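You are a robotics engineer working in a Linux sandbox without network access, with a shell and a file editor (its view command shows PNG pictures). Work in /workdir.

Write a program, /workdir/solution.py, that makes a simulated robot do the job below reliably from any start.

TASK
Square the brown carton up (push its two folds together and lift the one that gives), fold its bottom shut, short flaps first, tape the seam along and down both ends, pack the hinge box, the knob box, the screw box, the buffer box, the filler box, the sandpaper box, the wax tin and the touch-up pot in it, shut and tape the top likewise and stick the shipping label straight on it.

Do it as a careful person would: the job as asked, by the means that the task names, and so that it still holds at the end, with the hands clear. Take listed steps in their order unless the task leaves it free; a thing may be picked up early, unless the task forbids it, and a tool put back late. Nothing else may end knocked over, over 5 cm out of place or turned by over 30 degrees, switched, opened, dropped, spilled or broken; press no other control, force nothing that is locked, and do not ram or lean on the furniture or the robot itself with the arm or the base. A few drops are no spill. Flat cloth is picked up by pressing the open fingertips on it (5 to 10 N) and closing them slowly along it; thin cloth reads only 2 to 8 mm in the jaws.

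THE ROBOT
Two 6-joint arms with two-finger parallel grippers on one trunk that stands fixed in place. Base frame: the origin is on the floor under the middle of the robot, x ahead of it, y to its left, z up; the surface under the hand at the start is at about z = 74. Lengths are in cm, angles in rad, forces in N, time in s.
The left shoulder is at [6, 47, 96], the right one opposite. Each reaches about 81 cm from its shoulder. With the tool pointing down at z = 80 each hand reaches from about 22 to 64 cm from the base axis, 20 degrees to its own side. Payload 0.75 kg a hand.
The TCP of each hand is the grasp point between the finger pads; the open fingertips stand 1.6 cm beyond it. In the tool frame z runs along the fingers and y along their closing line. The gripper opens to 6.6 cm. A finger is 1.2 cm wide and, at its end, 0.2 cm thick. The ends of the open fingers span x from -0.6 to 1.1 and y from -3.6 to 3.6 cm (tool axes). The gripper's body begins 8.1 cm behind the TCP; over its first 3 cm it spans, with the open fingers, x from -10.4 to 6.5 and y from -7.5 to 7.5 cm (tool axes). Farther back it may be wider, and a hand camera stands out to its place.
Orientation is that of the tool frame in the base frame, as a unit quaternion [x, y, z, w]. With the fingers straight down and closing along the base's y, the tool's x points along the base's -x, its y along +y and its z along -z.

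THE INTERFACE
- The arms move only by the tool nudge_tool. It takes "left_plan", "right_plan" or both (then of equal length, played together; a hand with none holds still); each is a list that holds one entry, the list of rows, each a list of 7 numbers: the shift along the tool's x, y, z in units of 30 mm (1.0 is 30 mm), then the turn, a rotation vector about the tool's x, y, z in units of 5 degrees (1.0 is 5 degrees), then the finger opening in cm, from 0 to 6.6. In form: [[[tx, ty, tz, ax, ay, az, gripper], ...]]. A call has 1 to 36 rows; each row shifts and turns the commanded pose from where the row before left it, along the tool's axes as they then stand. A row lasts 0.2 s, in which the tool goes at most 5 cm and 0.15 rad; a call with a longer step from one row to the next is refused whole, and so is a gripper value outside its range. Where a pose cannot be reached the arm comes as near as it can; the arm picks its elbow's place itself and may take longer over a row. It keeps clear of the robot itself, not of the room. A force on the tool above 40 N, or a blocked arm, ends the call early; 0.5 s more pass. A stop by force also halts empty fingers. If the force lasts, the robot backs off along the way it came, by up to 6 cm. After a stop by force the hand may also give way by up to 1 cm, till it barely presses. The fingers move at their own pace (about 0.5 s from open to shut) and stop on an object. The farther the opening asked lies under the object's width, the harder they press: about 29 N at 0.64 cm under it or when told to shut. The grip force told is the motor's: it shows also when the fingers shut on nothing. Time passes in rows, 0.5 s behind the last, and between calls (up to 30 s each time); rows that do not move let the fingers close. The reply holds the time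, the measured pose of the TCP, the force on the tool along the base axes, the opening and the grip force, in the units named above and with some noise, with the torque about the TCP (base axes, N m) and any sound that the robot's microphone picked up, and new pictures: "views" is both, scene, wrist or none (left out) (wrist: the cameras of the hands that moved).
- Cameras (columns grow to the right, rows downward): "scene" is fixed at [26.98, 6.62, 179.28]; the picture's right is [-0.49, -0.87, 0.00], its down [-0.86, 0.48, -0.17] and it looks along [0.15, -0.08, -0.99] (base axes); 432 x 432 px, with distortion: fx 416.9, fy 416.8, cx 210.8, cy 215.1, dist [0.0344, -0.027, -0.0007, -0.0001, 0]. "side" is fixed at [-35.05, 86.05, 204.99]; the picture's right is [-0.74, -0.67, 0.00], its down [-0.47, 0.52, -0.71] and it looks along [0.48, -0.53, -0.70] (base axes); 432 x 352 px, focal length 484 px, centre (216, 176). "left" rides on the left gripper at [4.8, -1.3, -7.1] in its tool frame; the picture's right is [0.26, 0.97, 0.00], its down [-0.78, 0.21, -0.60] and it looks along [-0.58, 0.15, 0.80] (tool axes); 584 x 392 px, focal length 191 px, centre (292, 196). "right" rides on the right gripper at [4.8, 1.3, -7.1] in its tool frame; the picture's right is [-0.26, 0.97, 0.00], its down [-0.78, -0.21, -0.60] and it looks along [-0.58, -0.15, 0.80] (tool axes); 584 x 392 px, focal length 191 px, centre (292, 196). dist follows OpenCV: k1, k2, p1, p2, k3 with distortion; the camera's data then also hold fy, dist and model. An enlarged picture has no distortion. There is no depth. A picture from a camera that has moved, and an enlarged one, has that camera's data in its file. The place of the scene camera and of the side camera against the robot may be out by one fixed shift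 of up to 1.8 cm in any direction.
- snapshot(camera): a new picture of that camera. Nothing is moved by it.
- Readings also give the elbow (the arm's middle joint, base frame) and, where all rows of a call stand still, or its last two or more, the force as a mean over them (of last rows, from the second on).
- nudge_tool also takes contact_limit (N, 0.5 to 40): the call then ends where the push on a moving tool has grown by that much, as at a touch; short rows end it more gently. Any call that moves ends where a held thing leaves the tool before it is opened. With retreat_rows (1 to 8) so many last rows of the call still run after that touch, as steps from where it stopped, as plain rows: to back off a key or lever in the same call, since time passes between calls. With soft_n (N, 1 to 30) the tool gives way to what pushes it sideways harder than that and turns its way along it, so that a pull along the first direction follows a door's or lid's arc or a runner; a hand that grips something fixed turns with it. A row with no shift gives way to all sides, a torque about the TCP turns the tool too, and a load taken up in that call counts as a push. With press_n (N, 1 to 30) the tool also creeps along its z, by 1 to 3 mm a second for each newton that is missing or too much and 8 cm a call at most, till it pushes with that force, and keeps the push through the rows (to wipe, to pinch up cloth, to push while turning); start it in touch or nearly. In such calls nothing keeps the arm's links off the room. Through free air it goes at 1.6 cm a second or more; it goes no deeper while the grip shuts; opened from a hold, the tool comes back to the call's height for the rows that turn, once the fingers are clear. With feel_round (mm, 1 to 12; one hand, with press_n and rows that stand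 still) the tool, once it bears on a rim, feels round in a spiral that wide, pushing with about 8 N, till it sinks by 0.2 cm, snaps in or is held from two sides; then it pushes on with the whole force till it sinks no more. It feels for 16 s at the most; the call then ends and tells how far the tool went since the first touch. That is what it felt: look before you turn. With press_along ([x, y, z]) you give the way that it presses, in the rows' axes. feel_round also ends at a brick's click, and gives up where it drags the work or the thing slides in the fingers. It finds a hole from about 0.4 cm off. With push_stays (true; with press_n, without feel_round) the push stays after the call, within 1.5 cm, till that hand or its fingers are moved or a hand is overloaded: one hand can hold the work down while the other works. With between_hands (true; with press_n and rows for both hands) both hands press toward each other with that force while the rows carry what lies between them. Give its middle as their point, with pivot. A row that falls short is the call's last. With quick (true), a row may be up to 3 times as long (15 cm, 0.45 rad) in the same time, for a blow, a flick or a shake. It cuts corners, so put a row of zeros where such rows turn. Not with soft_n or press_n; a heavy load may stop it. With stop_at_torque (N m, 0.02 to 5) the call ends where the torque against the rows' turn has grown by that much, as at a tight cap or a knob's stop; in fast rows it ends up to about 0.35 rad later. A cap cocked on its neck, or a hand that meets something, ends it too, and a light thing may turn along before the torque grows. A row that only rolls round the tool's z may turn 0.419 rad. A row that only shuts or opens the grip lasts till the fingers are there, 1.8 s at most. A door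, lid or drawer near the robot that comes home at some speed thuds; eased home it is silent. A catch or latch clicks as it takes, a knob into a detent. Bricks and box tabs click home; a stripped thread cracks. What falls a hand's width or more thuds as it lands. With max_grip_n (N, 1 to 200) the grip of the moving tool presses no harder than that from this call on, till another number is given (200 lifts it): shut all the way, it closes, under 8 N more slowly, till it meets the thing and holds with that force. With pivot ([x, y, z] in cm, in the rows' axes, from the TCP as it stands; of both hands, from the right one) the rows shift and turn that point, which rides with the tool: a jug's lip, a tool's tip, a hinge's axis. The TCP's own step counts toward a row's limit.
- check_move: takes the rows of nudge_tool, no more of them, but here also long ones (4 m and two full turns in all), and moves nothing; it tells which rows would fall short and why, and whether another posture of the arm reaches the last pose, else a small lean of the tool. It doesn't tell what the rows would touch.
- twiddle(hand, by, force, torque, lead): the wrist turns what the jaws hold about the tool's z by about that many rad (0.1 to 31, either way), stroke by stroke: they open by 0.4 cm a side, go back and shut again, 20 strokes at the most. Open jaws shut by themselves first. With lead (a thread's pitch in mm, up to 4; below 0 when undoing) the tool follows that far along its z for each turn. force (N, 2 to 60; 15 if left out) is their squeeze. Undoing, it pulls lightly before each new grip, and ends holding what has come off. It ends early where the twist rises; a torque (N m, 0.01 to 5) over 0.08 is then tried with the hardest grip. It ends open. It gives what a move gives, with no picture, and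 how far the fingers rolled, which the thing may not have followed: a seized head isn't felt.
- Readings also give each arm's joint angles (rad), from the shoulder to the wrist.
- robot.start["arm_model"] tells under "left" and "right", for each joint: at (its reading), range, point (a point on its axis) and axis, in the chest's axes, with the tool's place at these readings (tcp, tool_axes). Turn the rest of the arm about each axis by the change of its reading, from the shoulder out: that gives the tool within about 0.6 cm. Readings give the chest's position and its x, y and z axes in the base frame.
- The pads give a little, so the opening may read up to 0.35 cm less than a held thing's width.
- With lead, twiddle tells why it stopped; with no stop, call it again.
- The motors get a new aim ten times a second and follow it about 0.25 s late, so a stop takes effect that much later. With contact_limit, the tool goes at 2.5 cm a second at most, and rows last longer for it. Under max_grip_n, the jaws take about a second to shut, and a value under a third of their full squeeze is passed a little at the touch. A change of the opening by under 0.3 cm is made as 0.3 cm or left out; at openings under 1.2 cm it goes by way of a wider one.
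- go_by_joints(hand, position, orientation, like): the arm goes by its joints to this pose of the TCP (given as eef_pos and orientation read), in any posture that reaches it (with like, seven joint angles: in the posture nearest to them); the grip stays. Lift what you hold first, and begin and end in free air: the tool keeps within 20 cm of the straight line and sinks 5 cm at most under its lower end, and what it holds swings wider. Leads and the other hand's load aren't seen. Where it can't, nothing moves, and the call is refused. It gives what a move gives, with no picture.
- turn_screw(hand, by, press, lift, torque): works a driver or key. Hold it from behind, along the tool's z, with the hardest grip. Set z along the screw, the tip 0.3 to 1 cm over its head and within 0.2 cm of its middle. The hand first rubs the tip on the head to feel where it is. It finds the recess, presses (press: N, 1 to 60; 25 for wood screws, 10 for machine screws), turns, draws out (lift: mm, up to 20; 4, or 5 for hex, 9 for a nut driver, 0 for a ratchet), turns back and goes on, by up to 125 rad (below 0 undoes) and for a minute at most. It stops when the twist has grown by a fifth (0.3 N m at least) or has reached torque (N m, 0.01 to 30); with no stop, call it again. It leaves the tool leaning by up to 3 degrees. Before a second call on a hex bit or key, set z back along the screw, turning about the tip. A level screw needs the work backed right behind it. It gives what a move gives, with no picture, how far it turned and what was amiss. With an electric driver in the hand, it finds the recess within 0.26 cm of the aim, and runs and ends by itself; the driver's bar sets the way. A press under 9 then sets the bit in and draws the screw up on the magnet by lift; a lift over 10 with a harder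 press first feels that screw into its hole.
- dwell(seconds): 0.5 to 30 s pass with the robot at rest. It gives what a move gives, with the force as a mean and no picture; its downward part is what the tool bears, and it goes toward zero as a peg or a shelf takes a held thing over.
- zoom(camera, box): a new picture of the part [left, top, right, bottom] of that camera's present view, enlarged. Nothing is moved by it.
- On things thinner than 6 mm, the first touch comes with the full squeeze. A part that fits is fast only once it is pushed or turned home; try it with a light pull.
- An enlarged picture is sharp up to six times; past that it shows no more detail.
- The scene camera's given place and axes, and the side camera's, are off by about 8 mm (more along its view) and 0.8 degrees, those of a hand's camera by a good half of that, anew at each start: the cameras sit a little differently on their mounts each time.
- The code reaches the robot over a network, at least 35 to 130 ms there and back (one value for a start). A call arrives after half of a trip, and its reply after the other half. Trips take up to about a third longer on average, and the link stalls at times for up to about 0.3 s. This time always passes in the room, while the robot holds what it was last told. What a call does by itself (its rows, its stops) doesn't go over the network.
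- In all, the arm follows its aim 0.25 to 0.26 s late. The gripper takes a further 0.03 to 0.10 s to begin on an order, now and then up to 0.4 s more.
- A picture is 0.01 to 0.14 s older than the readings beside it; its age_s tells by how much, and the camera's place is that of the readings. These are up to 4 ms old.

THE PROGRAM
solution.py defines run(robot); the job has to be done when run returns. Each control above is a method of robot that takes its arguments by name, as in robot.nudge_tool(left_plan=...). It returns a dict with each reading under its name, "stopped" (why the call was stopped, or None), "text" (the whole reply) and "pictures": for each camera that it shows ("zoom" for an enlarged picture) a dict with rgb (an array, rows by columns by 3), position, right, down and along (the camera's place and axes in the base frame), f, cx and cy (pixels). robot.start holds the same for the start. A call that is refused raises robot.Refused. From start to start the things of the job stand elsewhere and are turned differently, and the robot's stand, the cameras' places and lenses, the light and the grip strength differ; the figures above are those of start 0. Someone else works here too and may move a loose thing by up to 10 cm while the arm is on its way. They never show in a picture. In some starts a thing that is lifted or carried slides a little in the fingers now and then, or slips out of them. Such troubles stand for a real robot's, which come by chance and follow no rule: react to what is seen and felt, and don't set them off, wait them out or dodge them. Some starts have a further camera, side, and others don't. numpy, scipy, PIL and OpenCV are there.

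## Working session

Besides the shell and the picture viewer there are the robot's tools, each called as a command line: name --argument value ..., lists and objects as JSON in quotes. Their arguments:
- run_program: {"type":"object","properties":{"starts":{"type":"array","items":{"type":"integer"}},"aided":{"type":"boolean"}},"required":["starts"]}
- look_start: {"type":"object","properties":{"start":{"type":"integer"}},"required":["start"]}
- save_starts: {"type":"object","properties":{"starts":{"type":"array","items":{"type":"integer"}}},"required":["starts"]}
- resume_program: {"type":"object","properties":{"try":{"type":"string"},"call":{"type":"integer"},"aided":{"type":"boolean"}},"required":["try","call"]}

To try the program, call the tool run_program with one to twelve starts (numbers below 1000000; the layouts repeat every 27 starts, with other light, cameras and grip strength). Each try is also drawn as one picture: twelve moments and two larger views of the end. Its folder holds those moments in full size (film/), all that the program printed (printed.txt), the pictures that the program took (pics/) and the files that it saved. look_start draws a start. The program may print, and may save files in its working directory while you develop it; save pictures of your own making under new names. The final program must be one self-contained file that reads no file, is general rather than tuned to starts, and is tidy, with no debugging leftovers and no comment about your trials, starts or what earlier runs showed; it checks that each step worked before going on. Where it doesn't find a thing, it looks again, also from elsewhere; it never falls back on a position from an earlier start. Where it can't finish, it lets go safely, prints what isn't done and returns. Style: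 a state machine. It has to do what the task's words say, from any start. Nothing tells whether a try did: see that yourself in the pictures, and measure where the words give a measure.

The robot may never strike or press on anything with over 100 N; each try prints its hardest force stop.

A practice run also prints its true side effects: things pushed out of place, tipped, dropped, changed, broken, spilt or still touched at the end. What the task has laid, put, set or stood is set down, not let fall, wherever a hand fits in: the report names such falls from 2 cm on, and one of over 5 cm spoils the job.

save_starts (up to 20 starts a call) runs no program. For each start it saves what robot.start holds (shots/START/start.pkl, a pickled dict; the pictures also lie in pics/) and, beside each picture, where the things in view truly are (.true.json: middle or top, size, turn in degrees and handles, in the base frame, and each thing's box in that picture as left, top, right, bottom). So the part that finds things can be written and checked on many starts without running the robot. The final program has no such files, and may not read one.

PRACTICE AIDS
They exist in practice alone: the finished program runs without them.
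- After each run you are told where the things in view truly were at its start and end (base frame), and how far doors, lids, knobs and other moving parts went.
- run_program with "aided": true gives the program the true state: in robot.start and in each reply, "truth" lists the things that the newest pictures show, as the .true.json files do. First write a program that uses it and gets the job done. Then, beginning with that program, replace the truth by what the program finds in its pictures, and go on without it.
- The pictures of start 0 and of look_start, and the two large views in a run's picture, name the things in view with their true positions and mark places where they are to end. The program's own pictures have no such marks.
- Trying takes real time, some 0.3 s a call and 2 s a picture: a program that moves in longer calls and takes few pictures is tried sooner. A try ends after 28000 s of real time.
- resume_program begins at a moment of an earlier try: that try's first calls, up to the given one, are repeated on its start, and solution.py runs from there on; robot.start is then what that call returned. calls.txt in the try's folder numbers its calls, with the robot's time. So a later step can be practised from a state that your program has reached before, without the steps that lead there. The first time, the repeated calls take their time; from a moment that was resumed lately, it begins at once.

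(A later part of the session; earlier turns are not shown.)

```bash
cd /workdir && cat src/dev.py | head -240; grep -n "NEAR_END\|^SEAM\|FAR_END\|Stretch" src/d_plan.py; cat sm.sh
```

```text
# ---- development helpers
import pickle, time, os, sys, types, traceback
_mod=types.ModuleType('devmod'); sys.modules['devmod']=_mod
for _k,_v in list(globals().items()):
    if isinstance(_v,type) and _v.__module__==__name__: _v.__module__='devmod'; setattr(_mod,_k,_v)
np.set_printoptions(precision=2,suppress=True,linewidth=250)
DRY=os.environ.get('DRY')
LOG=open('log.txt','w',buffering=1)
def say(*a): print(re.sub(r'\[ +','[',re.sub(r'(?<=\S) +',' ',' '.join(map(str,a)))),file=LOG)
NAMES={'flat carton':'brown carton','tape gun':'red tape gun'}
class Rec:
    def __init__(s,robot):
        s.r=robot; s.start=robot.start; s.Refused=robot.Refused; s.n=0; s.truth={}; s.see(robot.start); s.clock=0
    def see(s,r):
        s.clock=r.get('clock',getattr(s,'clock',0))
        for t in r.get('truth') or []: s.truth[t['name']]=dict(t,n=s.n)
    def __getattr__(s,name):
        if name.startswith('__'): raise AttributeError
        f=getattr(s.r,name)
        def g(**k):
            r=f(**k); s.n+=1; s.see(r); return r
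        return g
def logged(name,show):
    f=globals()[name]
    def g(*a,**k):
        t=time.time(); r=f(*a,**k); say('  PLAN',name,show(r,*a),'%.1fs'%(time.time()-t)); return r
    globals()[name]=g
logged('plan_squaring',lambda r,*a:'%.2f slide %s shift %s x %s stop %s lead %s'%(r[0],(a[0].inv()@r[1].blank).p[:2],r[1].shift,r[1].x,r[1].stop_style,r[1].lead_style))
logged('plan_standing',lambda r,*a:'%.2f lift %s early %s yaw %s swing %.0f'%(r[0],r[1].lift,r[1].early,r[1].goal.values[2],np.degrees(np.arcsin(-r[1].pinch.R[1,2]))))
logged('plan_gun_grip',lambda r,*a:'off %.0f'%r.gap(GUN_GRIP)[1])
logged('plan_pinning',lambda r,*a:'%.2f %s'%(r[0],r[1].R[:,2]))
logged('plan_label',lambda r,*a:'%.2f %s'%r)
logged('plan_packing',lambda r,i,pk,f,pl,o:'%s %.2f %s %s at %s best pick %.2f'%(i.name,r[0],r[1] and tuple(r[1]),r[2],np.round(pl,1),pk[0][0] if pk else -9))
logged('pick_options',lambda r,i,*a:'%s %s %d'%(i.name,i.pose.p[:2].round(),len(r)))
logged('plan_setting_aside',lambda r,i,*a:'%s %.2f %s %s -> %s'%(i.name,r[0],r[1] and tuple(r[1]),i.pose.p[:2].round(),r[2] and r[2].p[:2]))
logged('plan_dragging',lambda r,i,*a:'%s %.2f %s tip %s pull %s z %s y %s'%(i.name,r[0],r[1:3],r[3][1].ahead(TIP).p-i.pose.p,r[3][2].p-r[3][1].p,r[3][1].R[:,2],r[3][1].R[:,1]))
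_route=route
def route(arm,goal,obstacles):
    t=time.time(); p=_route(arm,goal,obstacles)
    c=[clearance(arm_points(arm.hand,q,arm.grip,arm.load),obstacles) for q in p]; k=int(np.argmin(c))
    if c[k]<.7 or time.time()-t>2:
        P=arm_points(arm.hand,p[k],arm.grip,arm.load); say('  ROUTE',arm.hand,'room %.1f at %d/%d'%(c[k],k,len(p)),min(obstacles,key=lambda o:o.distance(P).min()).name,'%.1fs'%(time.time()-t))
    return p
class DevMotion(Motion):
    job=None
    def trace(s,paths,**o):
        w=[]
        for h,p in paths.items():
            p=np.array(p); sl=[slack(q) for q in p]; k=int(np.argmin(sl))
            if sl[k]<2 or p[:,2].max()>164: w.append('%s slack %.0f at %d/%d q=%s'%(h,sl[k],k,len(p),np.round(p[k])))
            if np.abs(p[:,4]).min()<8 and sys._getframe(1).f_code.co_name=='move': w.append('%s singular %.0f'%(h,np.abs(p[:,4]).min()))
        if DRY and sys._getframe(1).f_code.co_name=='move':
            n=len(p); low={}; j=s.job; W=j.obstacles(j.carton,j.blank)+[BENCH_TOP] if j.state not in('pack','take_label') else j.obstacles()
            for k in range(0,n):
                pts={h:arm_points(h,paths[h][k] if h in paths else a.q,a.grip,a.load if j.state=='tape' else None) for h,a in s.arms.items()}
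                for h in paths:
                    for B in W:
                        d=clearance(pts[h],[B])
                        if d<low.get((h,B.name),(-1.05 if B.name=='bench' and j.state in('square','open_up','clear') else .3,))[0]: low[h,B.name]=(d,k)
                if np.linalg.norm(pts[LEFT].mean(0)-pts[RIGHT].mean(0))<35:
                    d=cKDTree(pts[LEFT]).query(pts[RIGHT],distance_upper_bound=3)[0].min()
                    if d<low.get(('hands',''),(1.2,))[0]: low['hands','']=(d,k)
            w+=['%s/%s %.1f at %d/%d'%(*key,*v,n) for key,v in low.items()]
        if w: say('  WARN',where(),'; '.join(w))
        return super().trace(paths,**o)
    def play(s,commands,**o):
        if DRY:
            for h in commands:
                a=s.arms[h]; a.joints=a.aim.copy(); a.command=commands[h][-1]; a.reported=forward(h,a.joints); a.opening=a.grip
            s.robot.n+=1; s.robot.clock+=.2*len(commands[h])+.6; s.heard.update(['snap']*where().startswith('tear_off')); return
        r=super().play(commands,**o); t=''
        for h in commands:
            a=s.arms[h]; t+=' %s %s e%s F%s g%.1f'%(h[0],np.round(a.tip,1),np.round(a.pose.p-a.goal.p,1),np.round(a.force).astype(int),a.opening)
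            if a.load is not None: t+=' G%.0f'%s.reply[h+'_gripper_force']+(' T%s'%np.round(s.reply[h+'_wrist_torque'],2))*(s.job.state=='tape')
        extra=[l for l in s.reply['text'].split('\n') if not re.match(r'(left|right)_(eef_pos|orientation|force|wrist_torque|opening|gripper_force|joint angles|elbow|mean force):|chest|clock|stops so|(left|right) joints allow',l)]
        say(s.robot.n,'%.0f'%s.reply['clock'],where(),t,*extra)
        if any('heard' in l and not re.fullmatch(r'heard: (rip|snap)',l) for l in extra) or r: say('  NOTE',s.robot.n,where(),*extra)
        return r
def where():
    f=sys._getframe(1); skip=('play','trace','move','go','push','travel','where','swing','jaws','roll','lead','press','_press','lower','carry','look_at','view_carton')
    while f.f_code.co_name in skip: f=f.f_back
    return '%s:%d'%(f.f_code.co_name,f.f_lineno)
class DevJob(Job):
    state=''
    def __init__(s,robot):
        super().__init__(Rec(robot)); s.motion=DevMotion(s.robot); s.arms=s.motion.arms; s.motion.job=s
    def true(s,name,fresh=12):
        t=s.robot.truth.get(NAMES.get(name,name)); return t if t and t['n']>=s.robot.n-fresh else None
    def err(s,thing):
        t=s.true(thing.name,30)
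        if not t or thing.pose is None: return '?'
        yaw=t['yaw']+90*(thing.name in('flat carton','shipping label'))
        return '%s %.0f'%(np.round(thing.pose.p[:2]-t['centre'][:2],1),wrap(thing.yaw-yaw,90 if 'knob' in thing.name else 180)*(not getattr(thing,'round',0)))
    def carton_truth(s,c):
        t=s.true('brown carton')
        if not t: return '?'
        T={k[13:]:v['now'] for k,v in s.robot.truth.items() if 'now' in v and v['n']>=s.robot.n-12}
        w=[f(T[k]) for k,f in(('right wall',float),('left wall',float),('back wall',lambda v:180-v)) if k in T]
        front=c.panels()[2]; mid=(front[0]+front[1])/2; mid=mid-c.top.R[:,2]*HIGH
        if c.stance==UPRIGHT: mid=c.top@vec(WIDE,0,-HIGH)
        m='top' if c.stance==UPRIGHT else 'bottom'; order=('back','front') if c.stance==UPRIGHT else ('front','back')
        return 'err %s yaw %.0f tilt %s wall %s/%.0f flaps %s / %s'%(np.round(mid-t['centre'],1),wrap(c.values[2]-t['yaw']-90,180),t['tilt'],w[:1],90-c.shear,[T.get('%s %s flap'%(k,m)) for k in('right','left',*order)],np.round(c.flaps))
    def keep(s,tag,views,*more):
        with open('views.pkl','ab') as f:
            out=[]
            for v in views:
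                u=copy(v); u.colours=None; u.arm=copy(v.arm); u.rgb=cv2.imencode('.png',v.rgb)[1]; out.append(u)
            pickle.dump((tag,s.robot.n,out,more,s.robot.truth),f)
    def save(s):
        d={k:v for k,v in vars(s).items() if k not in('robot','motion')}
        if s.clutter is not None:
            if not os.path.exists('clutter.pkl'): pickle.dump(s.clutter,open('clutter.pkl','wb'))
            d.pop('clutter'); d['fixed']=[b for b in s.fixed if b is not s.clutter]
        with open('state.pkl','ab') as f: pickle.dump((s.robot.n,d),f)
    def restore(s,run,n):
        f=open('/workdir/runs/%s/state.pkl'%run,'rb')
        while 1:
            k,d=pickle.load(f)
            if k==n: break
        vars(s).update(d); s.motion.arms=s.arms; s.robot.n=n; s.clutter=pickle.load(open('/workdir/runs/%s/clutter.pkl'%run,'rb'))
        s.fixed.append(s.clutter)
        if 'clock' in s.robot.start: s.motion.take(s.robot.start)
    def search(s,thing,views,near=None):
        before=thing.pose; r=super().search(thing,views,near)
        if before is not None: say('  SEARCH',thing.name,r,before.p[:2],'->',thing.pose.p[:2],s.err(thing))
        return r
    def follow(s,thing,views):
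        before=thing.pose; m=refit(views,thing)[1]; r=super().follow(thing,views)
        say('  SEE',thing.name,r,'m%.2f'%m,'moved %.1f'%thing.pose.gap(before)[0],'err',s.err(thing))
        if len(views)<9 or thing is s.blank: s.keep('follow',views,thing)
        return r
    def check_stowed(s,item,hand):
        super().check_stowed(item,hand); t=s.true(item.name)
        say('  STOWED',item.name,s.packed[item.name].p,'true',t and (np.round(s.carton.foot.inv()@t['centre'],1),wrap(t['yaw']-s.carton.values[2]-90,180).round(),t['tilt']))
    def bears_down(s,h,*a):
        r=super().bears_down(h,*a) or bool(DRY); say('  BEARS',r,'%.2f'%(s.arms[h].pose.p-s.arms[h].goal.p)[2],s.arms[h].force)
        return r and not (SABOTAGE and s.state=='open_up')
    def squeeze(s):
        F=super().squeeze(); L,R=s.arms.values(); say('  SQUEEZE %.0f %.2f'%(F,np.linalg.norm(L.tip-R.tip)-np.linalg.norm(L.goal.ahead(TIP).p-R.goal.ahead(TIP).p))); return F
JOB=[None]
_fit_carton=fit_carton
def fit_carton(views,guesses,loose=(12,12,12,12)):
    j=JOB[0]; t=time.time(); c,m=_fit_carton(views,guesses,loose); say('  CARTON',j.state,c.stance,len(views),'m%.2f'%m,np.round(c.values[:3],1),j.carton_truth(c),'%.1fs'%(time.time()-t))
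    j.keep('carton',views,guesses,loose,c); return c,m
_fit_held_gun=fit_held_gun
def fit_held_gun(view,last):
    j=JOB[0]; x,m=_fit_held_gun(view,last); j.held=x,m
    if not last.any(): say('  GUN m%.2f'%m,x)
    if m<.45 or not last.any(): j.keep('gun',[view],last,x)
    return x,m
_press=Taping.press
def press(s,stretch,cm):
    r=_press(s,stretch,cm); j=s.worker; o=''; snap='BROKEN' if s.broken else ''
    if DRY:
        r=(cm%2==0) and (stretch is not SEAM or cm>0) or stretch is SEAM and cm==23; r=r if stretch is not FAR_END else cm%2==1; s.lengths+=r; s.silent*=not r; s.down=cm*(stretch is FAR_END); return r
    if j.robot.truth and TRUE_ROLLER and (stretch is not SEAM or cm in(0,6,12,18,23) or s.silent>1):
        t=j.true('tape gun',0); c=j.true('brown carton',400)
        if t and c:
            G=j.arms[RIGHT].pose@s.hanging.inv(); d=unit(np.array(t['centre'])-t['handles'][0]); z=unit(G.R[:,2]-d*(d@G.R[:,2])); T=Pose(t['centre'],axes(z,turn(z,-10.36)@d))
            yaw=j.carton.values[2]; yaw+=wrap(c['yaw']+90-yaw,180); C=Pose(c['centre'],rz(yaw))@Pose((-WIDE if j.carton.stance==UPRIGHT else WIDE,0,HIGH)); o=C.inv()@(T@ROLLER)
            a=C.R.T@T.R[:,0]; o='%.1f,%.1f,%.1f,s%.0f'%(*o,s.seat[2])
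    say('  TAPE','NSF'[[stretch is x for x in(NEAR_END,SEAM,FAR_END)].index(True)],'%g'%cm,'%.1f'%s.aside,'%.2f'%s.deeper,'RIP' if r else '-',s.lengths,snap or '.',o or '.','trim',s.trim,'seat',s.seat,'m%.2f'%j.held[1],'est',s.roller(held_gun(*s.seat))); return r
Taping.press=press
TRUE_ROLLER=False
class DryJob(DevJob):
    def survey(s):
        import json,glob
        T={t['name']:t for f in glob.glob('/workdir/shots/%s/pics/*.true.json'%DRY) for t in json.load(open(f))['things']}
        T.update(pickle.load(open('/workdir/extra.pkl','rb')).get(int(DRY),{}))
        c=T['brown carton']; s.blank.pose=K=on_table(*c['centre'][:2],wrap(c['yaw']+90,180))
        g=T.get('red tape gun'); s.gun.pose=on_table(*g['centre'][:2],g['yaw']) if g else on_table(max(K.p[0],40)+5,K.p[1]-41+min(0,5-heading(K.R[:,0]))*.2,10)
        l=T['shipping label']; s.label.pose=on_table(*l['centre'][:2],l['yaw']+90)
        for n,i in s.items.items(): i.pose=on_table(*T[n]['centre'][:2],T[n]['yaw'])
        r=([t['centre'] for n,t in T.items() if n=='end rail']+[(0,min((32.5,37.5,42.5),key=lambda y:abs(y-46-K.p[1])))])[0]; dx=5*(int(DRY) in(6,15)); y=r[1]
        C=s.clutter=Clutter.__new__(Clutter); cells=np.moveaxis(np.indices(C.CELLS),0,-1)+C.low
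        front=max(69+dx,max(i.pose.p[0] for i in s.items.values() if abs(i.pose.p[1]-y+35)<24)+3.3)
        B=[Block('',Pose((45.5+dx,y,74)),(10,4.5,4)),Block('',Pose((30.5+dx,y+4,74)),(2.2,7.5,3)),Block('',Pose((front+15,y-38,74)),(15,20,40)),Block('',Pose((45+dx,y+25,74)),(9,14,4))]+[Block('',Pose((x+dx,y,74)),(1.5,2.8,21)) for x in(39,45.5,52)]
        solid=np.min([b.distance(cells) for b in B],axis=0)<0
        C.field=np.float32(ndimage.distance_transform_edt(~solid)-ndimage.distance_transform_edt(solid))-.5
        C.inland=ndimage.distance_transform_edt((cells[:,:,0,0]>22+dx)&(cells[:,:,0,1]>y-97))
        s.choose_workplace(); s.fixed.append(C)
        for h,a in s.arms.items(): a.joints=postures(h,SURVEY[-1][h==RIGHT])[0][0]; a.aim=a.joints.copy()
        return 'clear'
    def snap(s,hand): return None
    def see(s,*hands): return [None]
    def locate(s,thing,views=()): pass
    def holds(s,*a): return True
    def squeeze(s): return 22
    def lower(s,h,r): s.push(**{h:r})
    def gives(s,plan,h):
        a=np.r_[0:31:5]; s.push(left=list(map(plan.stop,a)),right=list(map(plan.lead,a))); return True
    def check_stowed(s,*a): pass
    def save(s): pass
if DRY:
    def fit_carton(views,guesses,loose=None):
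        if len(views)<2: say('  WARN',JOB[0].state,'views',len(views))
        return guesses[0],1
    Taping.firm_up=lambda s,st:0
    def fit_held_gun(view,last): return vec(0,0,float(os.environ.get('SWING',0))*last.any()+1e-3,0),1
    def refit(views,thing): return thing.pose,1
RESUME={}
STOP_AT=os.environ.get("STOP")
def run(robot):
    job=JOB[0]=(DryJob if DRY else DevJob)(robot); job.state='survey'
    k=int(re.search(r'start(\d+)',os.getcwd()).group(1)) if not DRY else 0
    job.number=k
    if k in RESUME and not DRY: job.restore(*RESUME[k])
    visits=Counter()
    try:
        while job.state not in('done',STOP_AT) and job.robot.clock<CUT:
            visits[job.state]+=1
            if visits[job.state]>min(MOST_VISITS.get(job.state,6),PATIENCE if job.state=='recover' else 99):
                job.state='done' if job.state=='give_up' else 'give_up'; continue
            job.save(); say('STATE',job.state,job.robot.n,'t %.0f'%job.robot.clock)
            try: job.state=getattr(job,job.state)()
            except (Trouble,robot.Refused) as e:
                say('TROUBLE',job.state,job.robot.n,e,[f.lineno for f in traceback.extract_tb(e.__traceback__)[1:3]])
                if DRY: raise
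                job.robot.snapshot(camera='scene'); job.state=job.state if job.state=='give_up' else 'recover'
    except Exception as e:
        say('FAIL',job.state,job.robot.n,repr(e),'' if isinstance(e,Trouble) else traceback.format_exc())
    if not DRY: job.robot.snapshot(camera='scene')
    say('END',job.state,job.robot.n,'t %.0f'%job.robot.clock,job.undone)
PATIENCE=3
CUT=1250
SABOTAGE={}
347:Stretch = namedtuple("Stretch", "first last normal depth give leans lengths retries")
349:NEAR_END = Stretch(vec(-0.5, -13.6, -3.1), vec(-0.6, -13.6, -0.1), -EY, 2.1, None, (-20, -20), 2, RETRIES)
350:SEAM = Stretch(vec(-0.35, -12, 1.4), vec(0.1, 10.8, 1.4), EZ, 0.9, 0.2, (-12, -12, -5, 16), 14, RETRIES)
351:FAR_END = Stretch(vec(0.4, 13.6, 0.3), vec(0.4, 13.6, -3.7), EY, 1.9, 1.05, (66, 66), 16, RETRIES[:1])
363:        q = postures(RIGHT, gun_at(top, FAR_END.first + EY, FAR_END.leans[0], skew) @ hanging)[0][0]
#!/bin/bash
# sm.sh runprefix : short summary
for d in $(ls -d runs/$1*_start* | sort -t t -k3 -n); do echo "== ${d#runs/} $(awk '/^STATE/{if($2!=p){if(c>1)printf "x%d",c; printf " %s",$2;c=0};c++;p=$2}' $d/log.txt | sed 's/ survey//; s/ fold_short fold_long/ FOLD/g; s/ fetch_gun tape return_gun check_seam/ TAPE/g; s/ take_label lay_label press_label finish/ LABEL/; s/ open_up assess/ OPEN/g; s/ recover/ R/g' | cut -c1-300) | $(grep -E '^END' $d/log.txt | cut -d' ' -f2-5) | wall $(grep 'CARTON assess lying' $d/log.txt | sed -E 's/.*wall \[([0-9]*).*/\1/' | head -6| tr '\n' ' ')"; grep -E "^TROUBLE|^FAIL|NOTE${2:+|$2}" $d/log.txt | grep -vE "NOTE.*(passed its limit|heard: snap, rip)" | sed 's/ (the readings are.*//; s/the force on the tool passed its limit at//; s/stopped in //' | cut -c1-130 | head -${3:-5}; done
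```

```bash
cd /workdir && sed -n 335,375p src/d_plan.py; for d in runs/09[345]_start*; do echo "$d $(awk '/^STATE tape/{printf " | "} /TAPE N/{printf "%s%s ", $3, ($6=="RIP"?"R":"")}' $d/log.txt | cut -c1-150)"; done | sed 's/runs\///'
```

```text
    R = turn(flap.R[:, 0], twist) @ top.R @ rz(90 + 90 * side) @ ry(-tilt) @ DOWN
    return tip_at(flap @ vec(0.5 + out, 0, radius) + top.R @ shift, R)


def seam_holder(top, up):
    """The open left hand, a finger on each long flap."""
    return top @ tip_at((0, 4.2, up), end_tool(LEFT, 35))


GUN_GRIP = Pose((-4.1, -1.7, GUN_HIGH - 0.55), DOWN @ rz(180))
# The stretches aim off the seam by as much as the arm and the gun yield to the push; `give` is how far the hand
# should stay behind its goal when the roller presses hard enough.
Stretch = namedtuple("Stretch", "first last normal depth give leans lengths retries")
RETRIES = ((0, 0.4), (0.9, 0.4), (-0.9, 0.4))
NEAR_END = Stretch(vec(-0.5, -13.6, -3.1), vec(-0.6, -13.6, -0.1), -EY, 2.1, None, (-20, -20), 2, RETRIES)
SEAM = Stretch(vec(-0.35, -12, 1.4), vec(0.1, 10.8, 1.4), EZ, 0.9, 0.2, (-12, -12, -5, 16), 14, RETRIES)
FAR_END = Stretch(vec(0.4, 13.6, 0.3), vec(0.4, 13.6, -3.7), EY, 1.9, 1.05, (66, 66), 16, RETRIES[:1])


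def gun_at(top, point, lean, skew=0):
    """The gun with its roller at this point of the carton's top frame, its handle leaning toward +y.
    At the far end it is skewed toward the arm."""
    R = ry(-skew * ramp(lean, 16, 45)) @ rx(-lean) @ np.c_[-EZ, -EY, -EX]
    return top @ Pose(point - R @ ROLLER, R)


def plan_skew(top, hanging):
    def merit(skew):
        q = postures(RIGHT, gun_at(top, FAR_END.first + EY, FAR_END.leans[0], skew) @ hanging)[0][0]
        return min((q[2] - 36) / 3, slack(q)) - skew / 10

    return max(range(0, 15, 2), key=merit)


def plan_gun_grip(gun, home, obstacles):
    """The tool's pose in the gun's frame for taking it where it lies and laying it back at `home`."""
    def grip(twist, pitch):
        return Pose(GUN_GRIP.p, ry(-pitch) @ rz(twist) @ GUN_GRIP.R)

    def merit(twist, pitch):
        way = [grip(twist, pitch) + up for up in (vec(0, 0, 0), 5 * EZ, vec(-4, 0, 14))]
093_start135  | 0R 1 2R 3  | 0R 1 2 3R 
093_start139  | 0R 1 2 3R 
093_start141  | 0 0 0R 1 2 3 2R 3  | 0 0R 1 2R 3  | 0 0R 1 2R 3  | 0R 1 2R 3 
093_start142  | 0 0R 1R 2R 3  | 0R 1 2 3 2 2 2R 3  | 0R 1R 2 3  | 0 0R 1R 2 3R 
093_start144  | 0R 1 2R 3  | 0R 1 2 3R 
093_start145  | 0R 1R 2 3R  | 0R 1 2 3 2R 3  | 0R 1 2R 3R 
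093_start148  | 0R 1 2 3R  | 0 0 0 0 1 2 3 2R 3R  | 0 0 0 0 1 2 3 2 2 2  | 0 0 0 0 1 2 3 2 2 2 
093_start150  | 0R 1R 2 3 
093_start153  | 0R 1R 2 3R  | 0R 1 2 3R  | 0 0R 1R 2 3R  | 0 0R 1R 2 3R 
093_start155  | 0R 1 2 3 2R 3R  | 0R 1 2R 3 
093_start158  | 0R 1 2R 3  | 0R 1R 2 3R 
093_start161  | 0R 1 2 3R  | 0R 1 2R 3R 
094_start139 
094_start141 
094_start142 
094_start145 
094_start150 
094_start161 
095_start163  | 0 0R 1 2R 3  | 0R 1 2R 3 
095_start164  | 0R 1R 2 3R  | 0R 1R 2 3R 
095_start165  | 0 0R 1R 2 3  | 0 0 0 0 1 2 3 2 2 2  | 0 0 0 0 1 2 3R  | 0 0 0 0 1 2R 3 3.4 3.4 3.4 
095_start167  | 0R 1 2 3 2R 3  | 0R 1 2R 3 
095_start170  | 0R 1 2 3R 
095_start173  | 0R 1 2R 3  | 0 0R 1R 2 3R 
095_start174  | 0R 1 2 3R  | 0R 1 2R 3 
095_start176  | 0R 1 2 3R 
095_start177  | 0 0 0R 1 2 3R 
095_start178  | 0R 1 2 3R  | 0R 1R 2 3R 
095_start179  | 0R 1R 2 3R  | 0R 1 2R 3 
095_start188  | 0R 1R 2 3R  | 0R 1R 2 3R 
```

```bash
cd /workdir && f(){ awk -v k=$2 '/^STATE tape/{n++} n==k && (/TAPE N/ || (/^[0-9]+ [0-9]+ /&&!done)){ if(/TAPE N/){print prev; print $0} else prev=$0 } n==k&&/TAPE S/{done=1}' runs/$1/log.txt | sed -E 's/^[0-9]+ [0-9]+ [a-z_]+:[0-9]+//; s/ trim.*seat/ seat/' | paste - - | cut -c1-210 | head -${3:-10}; echo; }; f 093_start148 2; f 093_start148 3 6; f 095_start165 2; f 095_start165 3; f 095_start165 4; f 095_start164 2;  f 095_start179 2; f 095_start163 2
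```

```text
 r [53. -21.6 105.3] e[0.7 -1.1 -0.4] F[13 -1 -2] g2.2 G24 T[-0.44 -0.54 0.06]	  TAPE N 0 0.0 0.00 - 0 . 0.2,-13.6,-4.9,s3 seat [-0.3 -0.4 3. -2.25] m0.79 est [-1.23 -12.22 -2.29]
 r [52.5 -21. 105.1] e[0.7 -1. -0.3] F[13 -1 -2] g2.3 G24 T[-0.46 -0.45 0.09]	  TAPE N 0 0.0 0.40 - 0 . 0.8,-13.8,-5.8,s2 seat [-0.22 -0.5 2. -0.75] m0.79 est [-1. -11.81 -2.93]
 r [53.4 -20.4 105.1] e[0.7 -1.1 -0.3] F[14 -1 -2] g2.3 G24 T[-0.5 -0.38 0.15]	  TAPE N 0 1.0 0.30 - 0 . 2.3,-13.9,-5.9,s3 seat [-0.19 -0.5 3.25 -0.75] m0.79 est [0.68 -12.07 -2.99]
 r [52.1 -21.9 105.2] e[0.6 -1. -0.2] F[14 0 -1] g2.3 G24 T[-0.48 -0.42 0.14]	  TAPE N 0 -1.0 0.30 - 0 . 0.3,-13.5,-5.7,s4 seat [-0.15 -0.5 4. -0.75] m0.78 est [-1.2 -12.05 -2.96]
 r [53.3 -21.5 106. ] e[0.7 -1. -0.3] F[14 0 -2] g2.2 G24 T[-0.38 -0.36 0.13]	  TAPE N 1 0.0 0.00 - 0 . 1.1,-13.8,-4.7,s4 seat [-0.22 -0.45 4. -2.75] m0.77 est [-0.41 -12.09 -1.57]
 r [53.1 -21.6 106.9] e[0.5 -1. -0.4] F[13 -1 -1] g2.2 G24 T[-0.41 -0.39 0.12]	  TAPE N 2 0.0 0.00 - 0 . 1.1,-13.7,-3.9,s4 seat [-0.15 -0.4 4. -2.75] m0.77 est [-0.7 -12.01 -0.76]
 r [53.2 -21.6 108. ] e[0.6 -1.1 -0.4] F[14 0 -1] g2.2 G24 T[-0.38 -0.43 0.15]	  TAPE N 3 0.0 0.00 - 0 . 0.9,-13.8,-2.9,s4 seat [-0.07 -0.4 3.5 -3.25] m0.79 est [-0.78 -11.94 0.36]
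 r [52.6 -21.1 107.2] e[0.7 -1.2 -0.3] F[14 0 -1] g2.3 G24 T[-0.44 -0.51 0.11] heard: rip	  TAPE N 2 0.0 0.40 RIP 1 . 1.3,-13.7,-4.2,s5 seat [-0.15 -0.45 4.75 -0.75] m0.77 est [-0.24 -11.99 -0.98]
 r [52.7 -21.2 108.1] e[0.7 -1.2 -0.3] F[15 0 0] g2.3 G24 T[-0.55 -0.49 0.12] heard: rip	  TAPE N 3 0.0 0.40 RIP 2 . 1.2,-13.9,-3.5,s5 seat [-0.19 -0.5 5. -1.25] m0.75 est [-0.43 -11.93 0.11]

 r [48.2 0.8 103.4] e[0.9 -0.9 -0. ] F[3 -3 -6] g2.2 G24 T[-0.24 -0.01 0.35]	  TAPE N 0 0.0 0.00 - 0 . -13.8,-8.6,-2.7,s-22 seat [-0.22 0.05 -21.5 1.5 ] m0.87 est [-11.85 -7.19 -3.76]
 r [50.6 4.2 106. ] e[0.5 -0.4 0.5] F[3 2 -4] g2.2 G24 T[0.26 -0.06 -0.13]	  TAPE N 0 0.0 0.40 - 0 . -11.7,-10.7,1.1,s-36 seat [-1.24 -0.97 -36.25 6. ] m0.86 est [-8.87 -10.01 -1.02]
 r [54.2 6.2 106. ] e[1.3 -1.3 0.1] F[5 -6 -7] g2.2 G24 T[-0.64 -0.08 0.79]	  TAPE N 0 1.0 0.30 - 0 . -8.4,-13.7,-0.1,s-46 seat [-0.83 -0.8 -46.5 5.5 ] m0.81 est [-5.65 -13.37 -2.37]
 r [56.9 6.4 105.2] e[1.3 -1. -1.6] F[2 -6 -10] g2.2 G23 T[-0.7 -0.28 0.65]	  TAPE N 0 -1.0 0.30 - 0 . -5.2,-16.1,-2.6,s-50 seat [-0.38 -0.7 -50. 7. ] m0.79 est [-3.02 -16.07 -4.47]
 r [56.7 6.9 109.4] e[0.6 -0.9 1. ] F[7 -1 -3] g2.2 G24 T[-0.31 -0.24 0.4 ]	  TAPE N 1 0.0 0.00 - 0 . -2.8,-16.1,0.9,s-50 seat [-0.56 -0.85 -50. 7.25] m0.80 est [-0.63 -16.24 -0.86]
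 r [56.9 7.2 108. ] e[0.6 -0.5 -0.4] F[3 -1 -7] g2.2 G23 T[-0.25 -0.25 0.4 ]	  TAPE N 2 0.0 0.00 - 0 . -2.6,-15.9,-0.4,s-51 seat [-0.45 -0.82 -51. 7.25] m0.80 est [-0.5 -15.97 -2.19]

 r [54.8 -18.9 96.7] e[0.6 -0.9 -0.6] F[12 0 -4] g2.3 G22 T[-0.29 -0.39 0.1 ]	  TAPE N 0 0.0 0.00 - 0 . -0.5,-13.5,-4.4,s-0 seat [-0.11 -0.12 -0.5 0.5 ] m0.88 est [-1.32 -12.48 -3.25]
 r [54.2 -18.7 96.9] e[0.6 -1.1 -0.5] F[13 -1 -4] g2.3 G23 T[-0.43 -0.45 0.13]	  TAPE N 0 0.0 0.40 - 0 . 0.1,-13.5,-4.7,s-2 seat [-0.04 -0.15 -1.5 1.5 ] m0.88 est [-1.27 -12.39 -3.49]
 r [55.1 -17.8 96.8] e[0.8 -1. -0.7] F[13 2 -4] g2.3 G22 T[-0.45 -0.45 0.14]	  TAPE N 0 0.9 0.40 - 0 . 1.9,-13.3,-4.9,s0 seat [0.11 -0.1 0. 1.5 ] m0.88 est [0.87 -12.48 -3.72]
 r [53.9 -19.3 97.3] e[0.6 -1. -0.5] F[13 1 -4] g2.3 G22 T[-0.31 -0.38 0.08]	  TAPE N 0 -0.9 0.40 - 0 . -0.6,-13.5,-4.7,s-2 seat [0.23 -0.1 -1.5 1.5 ] m0.88 est [-1.87 -12.38 -3.3 ]
 r [55.2 -19. 98.1] e[0.7 -1. -0.7] F[12 1 -4] g2.2 G22 T[-0.36 -0.37 0.1 ]	  TAPE N 1 0.0 0.00 - 0 . 0.7,-13.5,-3.7,s0 seat [0.53 0.05 0.25 -0.25] m0.88 est [0.01 -12.71 -2.56]
 r [55.1 -19. 99.5] e[0.6 -0.9 -0.6] F[12 1 -3] g2.2 G22 T[-0.31 -0.35 0.12]	  TAPE N 2 0.0 0.00 - 0 . 0.1,-13.5,-2.4,s0 seat [0.53 0.05 0.25 -0.25] m0.88 est [-0.42 -12.57 -1.08]
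 r [54.9 -19.1 100.5] e[0.5 -1. -0.6] F[12 0 -3] g2.3 G22 T[-0.23 -0.33 0.11]	  TAPE N 3 0.0 0.00 - 0 . -0.1,-13.5,-1.6,s-2 seat [0.64 0. -2. -0.25] m0.89 est [-1.39 -12.39 -0.07]
 r [54.4 -18.6 99.7] e[0.6 -0.9 -0.6] F[12 0 -4] g2.3 G22 T[-0.42 -0.43 0.14]	  TAPE N 2 0.0 0.40 - 0 . 0.9,-13.4,-2.9,s-3 seat [0.6 0. -3. 0.75] m0.90 est [-1.09 -12.14 -1.2 ]
 r [54.9 -17.9 99.5] e[0.5 -1. -0.8] F[13 1 -3] g2.3 G22 T[-0.43 -0.4 0.07]	  TAPE N 2 0.9 0.40 - 0 . 2.4,-13.4,-3.2,s-1 seat [0.68 0. -1. 0.75] m0.89 est [0.85 -12.04 -1.57]
 r [54. -19.3 99.7] e[0.6 -0.9 -0.7] F[12 1 -4] g2.3 G22 T[-0.45 -0.38 0.1 ]	  TAPE N 2 -0.9 0.40 - 0 . 1.1,-13.6,-3.3,s-2 seat [0.49 -0.1 -2. -0.25] m0.88 est [-1.62 -11.81 -0.88]

 r [54.6 -19.5 96.9] e[0.4 -0.8 -0.6] F[13 0 -4] g2.2 G22 T[-0.28 -0.35 0.16]	  TAPE N 0 0.0 0.00 - 0 . -0.9,-13.6,-3.5,s0 seat [-0.45 -0.1 0. 0.5 ] m0.88 est [-1.15 -12.76 -2.82]
 r [54.1 -19.1 96.5] e[0.4 -0.9 -0.7] F[12 0 -4] g2.3 G22 T[-0.34 -0.44 0.14]	  TAPE N 0 0.0 0.40 - 0 . -0.6,-13.5,-4.3,s0 seat [-0.38 -0.12 0. 2.5 ] m0.89 est [-0.8 -12.82 -3.72]
 r [54.9 -18.3 96.5] e[0.5 -0.9 -0.8] F[13 2 -4] g2.3 G22 T[-0.42 -0.48 0.15]	  TAPE N 0 0.9 0.40 - 0 . 0.5,-13.5,-4.3,s1 seat [-0.04 -0.02 0.75 3.5 ] m0.90 est [0.52 -13.14 -4.14]
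 r [53.9 -19.7 96.9] e[0.5 -0.9 -0.8] F[13 0 -4] g2.3 G22 T[-0.34 -0.44 0.14]	  TAPE N 0 -0.9 0.40 - 0 . -1.5,-13.6,-4.1,s1 seat [0.11 -0.02 0.75 3.5 ] m0.91 est [-1.4 -13.06 -3.9 ]
 r [55.1 -19.4 98. ] e[0.4 -0.8 -0.9] F[13 1 -4] g2.2 G22 T[-0.28 -0.31 0.11]	  TAPE N 1 0.0 0.00 - 0 . -0.6,-13.5,-2.8,s1 seat [0.11 0.03 1. 1.5 ] m0.89 est [-0.37 -13.3 -2.54]
 r [54.9 -19.4 99.3] e[0.3 -0.8 -0.6] F[14 0 -4] g2.2 G23 T[-0.2 -0.42 0.05]	  TAPE N 2 0.0 0.00 - 0 . -0.8,-13.6,-1.6,s0 seat [0.3 -0.02 0.5 1.5 ] m0.91 est [-0.7 -13.1 -1.31]
 r [54.9 -19.6 100.3] e[0.3 -0.8 -0.7] F[13 1 -3] g2.2 G22 T[-0.22 -0.32 0.09] heard: rip	  TAPE N 3 0.0 0.00 RIP 1 . -1.0,-13.5,-0.5,s0 seat [0.22 0.03 0.25 1.25] m0.90 est [-0.92 -13.02 -0.17]

 r [54.6 -19.3 97.1] e[0.5 -1.1 -0.6] F[14 1 -4] g2.2 G22 T[-0.38 -0.44 0.09]	  TAPE N 0 0.0 0.00 - 0 . -0.7,-13.8,-3.5,s-2 seat [-0.3 -0.05 -1.75 0.75] m0.89 est [-1.71 -12.87 -2.8 ]
 r [54.2 -18.6 97.1] e[0.6 -1. -0.3] F[13 1 -4] g2.3 G22 T[-0.38 -0.4 0.16]	  TAPE N 0 0.0 0.40 - 0 . 0.2,-13.4,-4.0,s-2 seat [-0.04 0. -1.5 3.75] m0.91 est [-0.64 -13.1 -3.73]
 r [54.8 -18. 97. ] e[0.6 -1.1 -0.5] F[11 1 -5] g2.3 G22 T[-0.33 -0.4 0.17]	  TAPE N 0 0.9 0.40 - 0 . 1.2,-13.6,-4.3,s-1 seat [0.11 0.03 -1. 4. ] m0.91 est [0.51 -13.24 -4.02]
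 r [53.4 -19.4 97.1] e[0.3 -1. -0.6] F[12 0 -5] g2.3 G22 T[-0.47 -0.47 0.16]	  TAPE N 0 -0.9 0.40 - 0 . -0.7,-13.7,-4.3,s0 seat [-0. 0.03 0.25 4.5 ] m0.90 est [-1.16 -13.07 -3.83]
 r [54.8 -19.1 98.1] e[0.4 -1. -0.6] F[13 0 -4] g2.2 G22 T[-0.28 -0.33 0.13]	  TAPE N 1 0.0 0.00 - 0 . -0.0,-13.7,-3.1,s1 seat [0.3 0.05 1.25 3.5 ] m0.90 est [-0.05 -13.56 -2.96]
 r [54.7 -19.2 99.3] e[0.3 -1. -0.5] F[13 1 -3] g2.2 G22 T[-0.19 -0.32 0.09] heard: rip	  TAPE N 2 0.0 0.00 RIP 1 . -0.5,-13.9,-2.0,s0 seat [0.3 0.1 0. 2.5] m0.90 est [-0.96 -13.31 -1.49]
 r [54.8 -19.2 100.3] e[0.4 -1. -0.6] F[12 0 -4] g2.2 G22 T[-0.21 -0.3 0.1 ]	  TAPE N 3 0.0 0.00 - 1 . -0.3,-13.6,-0.9,s0 seat [0.34 0.1 0. 2.25] m0.90 est [-0.69 -13.21 -0.51]
 r [54.1 -18.8 101. ] e[0.5 -1.1 -0.4] F[14 1 -3] g2.3 G23 T[-0.25 -0.39 0.14]	  TAPE N 3.4 0.0 0.40 - 1 . -0.2,-13.6,-0.7,s-1 seat [0.22 0.08 -1. 3.25] m0.89 est [-1.01 -12.96 0.06]
 r [54.7 -17.9 100.8] e[0.5 -1. -0.4] F[14 1 -4] g2.3 G22 T[-0.23 -0.34 0.14]	  TAPE N 3.4 0.9 0.40 - 1 . 1.0,-13.8,-1.1,s-2 seat [0.34 0.08 -1.5 3.25] m0.90 est [0.15 -12.88 -0.2 ]
 r [53.7 -19.6 100.8] e[0.5 -1.2 -0.5] F[12 -1 -4] g2.3 G22 T[-0.19 -0.4 0.05]	  TAPE N 3.4 -0.9 0.40 - 1 . -0.6,-13.8,-1.3,s-1 seat [0.41 0.08 -1.25 3.25] m0.90 est [-1.53 -12.92 -0.37]

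 r [55. -19.3 96.8] e[0.7 -1.2 -0.8] F[15 1 -4] g2.2 G33 T[-0.51 -0.65 0.11] heard: rip	  TAPE N 0 0.0 0.00 RIP 1 . -0.8,-13.5,-3.7,s-1 seat [-0.23 -0.2 -1. -0.75] m0.88 est [-1.64 -12.94 -2.86]
 r [55.1 -18.9 97.6] e[0.6 -1. -0.8] F[14 0 -4] g2.2 G33 T[-0.31 -0.55 0.05] heard: rip	  TAPE N 1 0.0 0.00 RIP 2 . 0.2,-13.5,-3.0,s-0 seat [-0.26 -0.18 -0.5 -0.5 ] m0.88 est [-0.64 -12.92 -2.13]
 r [55.2 -19.1 98.8] e[0.7 -1.2 -0.7] F[13 0 -4] g2.2 G33 T[-0.42 -0.59 0.12]	  TAPE N 2 0.0 0.00 - 2 . 0.2,-13.6,-1.9,s-1 seat [-0.23 -0.12 -0.75 -0.5 ] m0.88 est [-0.78 -13.1 -1. ]
 r [55.2 -18.9 99.7] e[0.7 -1.1 -0.7] F[15 0 -4] g2.2 G33 T[-0.43 -0.61 0.14] heard: rip	  TAPE N 3 0.0 0.00 RIP 3 . 0.2,-13.6,-1.0,s-0 seat [-0.19 -0.15 -0.25 0. ] m0.89 est [-0.42 -13.16 -0.18]

 r [55.8 -19.2 96.8] e[0.7 -1.1 -0.8] F[14 -1 -2] g2.2 G33 T[-0.43 -0.53 0.19] heard: rip	  TAPE N 0 0.0 0.00 RIP 1 . -0.3,-13.6,-3.6,s-0 seat [-0.45 -0.1 -0.5 0.25] m0.87 est [-1.02 -13.33 -2.95]
 r [55.7 -19.1 97.5] e[0.6 -1.1 -0.9] F[14 -1 -4] g2.2 G33 T[-0.48 -0.56 0.22]	  TAPE N 1 0.0 0.00 - 1 . -0.3,-13.6,-3.0,s-0 seat [-0.3 -0.1 -0.5 0.75] m0.88 est [-0.84 -13.26 -2.46]
 r [56. -18.9 98.8] e[0.7 -0.9 -0.7] F[14 0 -4] g2.2 G33 T[-0.29 -0.56 0.12] heard: rip	  TAPE N 2 0.0 0.00 RIP 2 . 0.1,-13.7,-1.6,s-0 seat [-0.22 -0.08 -0.5 0.75] m0.89 est [-0.52 -13.29 -1.23]
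 r [56. -19. 99.7] e[0.8 -0.9 -0.9] F[14 -1 -3] g2.2 G33 T[-0.41 -0.45 0.18]	  TAPE N 3 0.0 0.00 - 2 . 0.2,-13.7,-0.9,s-0 seat [-0.19 -0.08 -0.25 1.25] m0.89 est [-0.43 -13.43 -0.49]

 r [55.2 -19.7 97. ] e[0.6 -1.2 -0.9] F[13 -1 -3] g2.2 G31 T[-0.54 -0.56 0.12] heard: rip	  TAPE N 0 0.0 0.00 RIP 1 . -1.1,-13.6,-4.4,s4 seat [0.68 -0.15 4. 0. ] m0.88 est [-1.19 -12.65 -3.61]
 r [55.6 -19.5 98.4] e[0.6 -1. -0.9] F[13 0 -3] g2.2 G31 T[-0.3 -0.39 0.15]	  TAPE N 1 0.0 0.00 - 1 . -0.5,-13.7,-3.1,s3 seat [0.49 -0.07 3.25 -2. ] m0.86 est [-0.9 -12.2 -1.66]
 r [55.5 -19.4 99.3] e[0.6 -0.9 -0.9] F[14 0 -4] g2.2 G30 T[-0.34 -0.45 0.17] heard: rip	  TAPE N 2 0.0 0.00 RIP 2 . -0.2,-13.6,-2.2,s3 seat [0.49 -0.1 2.75 -2. ] m0.86 est [-0.73 -12.08 -0.76]
 r [55.6 -19.6 100.3] e[0.7 -1.1 -1. ] F[14 1 -3] g2.2 G31 T[-0.33 -0.46 0.18]	  TAPE N 3 0.0 0.00 - 2 . -0.2,-13.6,-1.3,s3 seat [0.49 -0.07 3. -2. ] m0.85 est [-0.59 -12.24 0.18]
```

```bash
cd /workdir && cat src/b_shapes.py; grep -n "def held_gun" -A22 src/c_vision.py; cat /tmp/dry_all.txt
```

```text
# ---------------------------------------------------------------- shapes

LONG, WIDE, HIGH, FLAP = 12.15, 8.65, 5.05, 8.5
LABEL_LONG, LABEL_WIDE, FEEDER_HIGH = 5.7, 3.8, 7.5


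class Block:
    """An upright or tilted box, for keeping clear of it."""

    def __init__(self, name, pose, half):
        self.name, self.pose, self.half = name, pose, np.array(half, float)
        self.low, self.high = pose.p - abs(pose.R) @ self.half, pose.p + abs(pose.R) @ self.half

    @classmethod
    def around(cls, name, pose, points):
        low, high = points.min(axis=0), points.max(axis=0)
        return cls(name, pose @ Pose((low + high) / 2), (high - low) / 2)

    def distance(self, points):
        out = self.excess((points - self.pose.p) @ self.pose.R)
        return np.linalg.norm(np.maximum(out, 0), axis=-1) + np.minimum(out.max(axis=-1), 0)

    def excess(self, local):
        return np.abs(local) - self.half


class Cylinder(Block):
    def excess(self, local):
        return np.stack([np.hypot(local[..., 0], local[..., 1]), np.abs(local[..., 2])], axis=-1) - self.half[[0, 2]]


def lofted(*sections):
    """Points on the skin of a body given by cross-sections (z, x low, x high, y low, y high)."""
    sections = np.array(sections, float)
    points = []
    for a, b in zip(sections, sections[1:]):
        for z, x0, x1, y0, y1 in np.linspace(a, b, int(np.abs(b - a).max() / 1.2) + 2):
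            points += [(x, y, z) for x in np.linspace(x0, x1, int((x1 - x0) / 1.3) + 2)
                       for y in np.linspace(y0, y1, int((y1 - y0) / 1.3) + 2)
                       if x in (x0, x1) or y in (y0, y1) or z == sections[0, 0]]
    return np.unique(np.round(points, 2), axis=0)


FINGER = lofted((TIP, -0.4, 0.9, 0, 0.15), (-4, -2.4, 2.6, 0.45, 2.4), (-5.5, -2.9, 2.9, 0.55, 2.6), (-7.5, -2, 2, 0.7, 2.6))
BODY = {"rail": lofted((-7.5, -2, 2, -7.6, 7.6), (-10.3, -2.4, 2.4, -7.6, 7.6)),
        "wrist": lofted((-8.8, -3.9, 3.2, -2.2, 2.2), (-13.6, -3.9, 3, -2.5, 2.5), (-22, -3, 3, -3, 3)),
        "housing": lofted((-9.7, -10.4, -10, -2.3, 2.3), (-11.4, -11.4, -4, -2.3, 2.3),
                          (-12.3, -11.8, -4, -2.3, 2.3), (-14.2, -8.2, -4, -2.3, 2.3)),
        "camera": lofted((-7, 3, 6.1, -2.4, 2.4), (-9.2, 3, 6.1, -2.4, 2.4))}


def fingers(opening):
    one = FINGER + EY * opening / 2
    return np.vstack([one, one * vec(1, -1, 1)])


@lru_cache
def hull(opening):
    """Points on the whole hand."""
    return np.vstack([fingers(opening), *BODY.values()])


def corners(low, high):
    return np.array([(x, y, z) for x in (low[0], high[0]) for y in (low[1], high[1]) for z in (low[2], high[2])], float)


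def patch(x0, x1, y0, y1):
    """Points that cover a level rectangle."""
    return np.array([(x, y, 0) for x in np.linspace(x0, x1, int((x1 - x0) / 1.5) + 2)
                     for y in np.linspace(y0, y1, int((y1 - y0) / 1.5) + 2)])


def drum(centre, radius, low, high, step=20):
    return np.array([centre + radius * rz(a)[:, 0] + z * EZ for a in range(0, 360, step) for z in (low, high)])


def flap_pose(top, end, side, degrees):
    """Frame on the hinge of the flap at an end or a side (-1 or 1): z along the flap, x out of its outer face."""
    hinge = Pose(vec(side * WIDE, end * LONG, 0.3 * abs(side)), rz(heading((side, end))))
    return top @ hinge @ Pose(R=ry(-degrees))


LYING, BOTTOM_UP, UPRIGHT = "lying", "bottom up", "upright"


class Carton:
    """The opened carton. `top` lies in the mouth that is worked on, z out of it, y along the seam, square to
    the long wall at +x. `flaps` are the angles at that mouth: the short ones at -y and +y, the long at -x and +x."""

    def __init__(self, stance, x, y, yaw, shear=0.0, *flaps):
        self.stance, self.shear, self.flaps = stance, shear, tuple(flaps or (0, 0, 0, 0))
        self.values = vec(x, y, yaw, shear, *self.flaps)
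        self.depth = 2 * HIGH + FLAP * (stance != UPRIGHT)
        self.foot = on_table(x, y, yaw)
        self.top = self.foot + EZ * (self.depth + 0.1 * (stance == UPRIGHT))
        if stance == LYING:
            self.top = self.foot @ Pose((-HIGH, 0, WIDE * (2 * cosd(shear) - 1)), ry(-90))

    def folded(self, *flaps):
        return Carton(self.stance, *self.values[:4], *flaps)

    def sheared(self, shear, turned=0):
        """The carton lying on the same spot, sheared so and turned by so much."""
        x, y, _ = self.foot @ vec(0, 2 * WIDE * (sind(self.shear) - sind(shear)), 0)
        return Carton(LYING, x, y, self.values[2] + turned, shear)

    def around(self):
        """Like cartons, shifted and turned about this one."""
        return [self] + [Carton(self.stance, *(self.values + np.r_[x, y, yaw, np.zeros(5)]))
                         for x, y in ((0, 0), (7, 0), (0, 7), (-7, 0), (0, -7)) for yaw in (-25, 25)]

    def panels(self):
        """The corners of the four walls and the four flaps."""
        back = np.array([(WIDE, -LONG, 0), (WIDE, LONG, 0)])
        front = back + 2 * WIDE * vec(-cosd(self.shear), sind(self.shear), 0)
        edges = np.array([(front[0], back[0]), (back[1], front[1]), (front[1], front[0]), back])
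        along = edges[:, 1] - edges[:, 0]
        inward = np.cross(EZ, along) / np.linalg.norm(along, axis=1, keepdims=True)
        angles = np.array(self.flaps)[:, None]
        hinges = edges + 0.3 * EZ * vec(0, 0, 1, 1)[:, None, None]
        tips = hinges + FLAP * (inward * sind(angles) + EZ * cosd(angles))[:, None]
        walls = np.concatenate([edges, edges - EZ * self.depth], axis=1)
        return self.top @ np.concatenate([walls, np.concatenate([hinges, tips], axis=1)])

    def shapes(self):
        panels = self.panels()
        return [*panels, *([panels[:2, 2:].reshape(-1, 3)] if self.stance == UPRIGHT else [])]

    def blocks(self):
        """The walls and flaps; while it stands open they are thickened outward, so that no hand slips through."""
        more = 0.65 * (self.stance == UPRIGHT and max(self.flaps[2:]) < 45)
        return [Block("carton", Pose((b + c) / 2, axes(c - a, b - a)) @ Pose(more * outward * EY),
                      (np.linalg.norm(b - a) / 2, 0.15 + more, np.linalg.norm(c - a) / 2))
                for (a, b, c, _), outward in zip(self.panels(), np.repeat((1, -1), 4))]

    def points(self):
        u, v = np.mgrid[0:1:9j, 0:1:7j].reshape(2, -1, 1)
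        return np.vstack([a + u * (b - a) + v * (c - a) for a, b, c, _ in self.panels()])


ROLLER = vec(14.1, -5.15, 0)
ROLL, ROLL_RADIUS = vec(3.85, 0.7, 0), 5.3
GUN_HIGH = 2.9
GUN_HANGING = Pose((-5.1, -1.7, -1.35), axes((0.735, 0, -0.68), EX))
GUN = np.vstack([drum(ROLL, ROLL_RADIUS, -2.9, 2.5), drum(ROLL, ROLL_RADIUS, -1, 1), drum(ROLLER, 1.2, -2.6, 2.6),
                 [vec(x, -1.7 + y, z) for x in np.arange(-15, -1.5, 1.2) for y in (-1.1, 1.1) for z in (-1.7, 1.7)]])
HUB = ROLL + vec(-0.75, 0.1, 0.2)
GUN_IN_VIEW = drum(HUB, ROLL_RADIUS, -2.9, 2.5, 10), drum(HUB, 3.65, 2.5, 2.5, 10), corners((-9.75, -2.7, -1.2), (-3, -0.8, 1.8))


def held_gun(x=0, y=0, swing=0, pry=0):
    """The gun in the tool's frame: shifted in the fingers, swung about their closing line and prying them apart."""
    return GUN_HANGING.inv() @ Pose(GUN_HANGING.p + (x, y, 0), ry(swing) @ rz(pry)) @ Pose(-GUN_HANGING.p)
```

```bash
cd /workdir && for d in runs/09[0-5]_start*; do awk -v d=${d#runs/} '/^STATE tape/{if(s!="")print g, d, s; s=""} /^[0-9]+ [0-9]+ /{ if(match($0,/ G[0-9]+/)) G=substr($0,RSTART+1,RLENGTH-1)} /TAPE N/{g=G; s=s sprintf("%s%s ", $3, ($6=="RIP"?"R":""))} END{if(s!="")print g,d,s}' $d/log.txt; done | sort | awk '{g=$1; $1="";$2=""; n[g]++; if($3=="0R")a[g]++; else if($4=="0R"||$5=="0R"||$6=="0R")b[g]++; else c[g]++} END{for(g in n)print g,n[g],"first",a[g]+0,"retry",b[g]+0,"none",c[g]+0}' | sort
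```

```text
091_start60 2 first 0 retry 0 none 2
091_start62 1 first 0 retry 0 none 1
091_start65 1 first 0 retry 0 none 1
091_start66 1 first 1 retry 0 none 0
091_start69 2 first 0 retry 0 none 2
091_start70 1 first 0 retry 0 none 1
091_start71 1 first 0 retry 0 none 1
091_start75 1 first 0 retry 0 none 1
091_start78 1 first 0 retry 0 none 1
091_start80 1 first 0 retry 0 none 1
091_start83 1 first 0 retry 0 none 1
G20 1 first 1 retry 0 none 0
G22 10 first 3 retry 2 none 5
G23 3 first 1 retry 2 none 0
G24 10 first 5 retry 1 none 4
G25 3 first 1 retry 2 none 0
G26 1 first 1 retry 0 none 0
G27 1 first 0 retry 1 none 0
G29 1 first 1 retry 0 none 0
G30 3 first 3 retry 0 none 0
G31 5 first 2 retry 1 none 2
G32 5 first 4 retry 1 none 0
G33 34 first 31 retry 3 none 0
```

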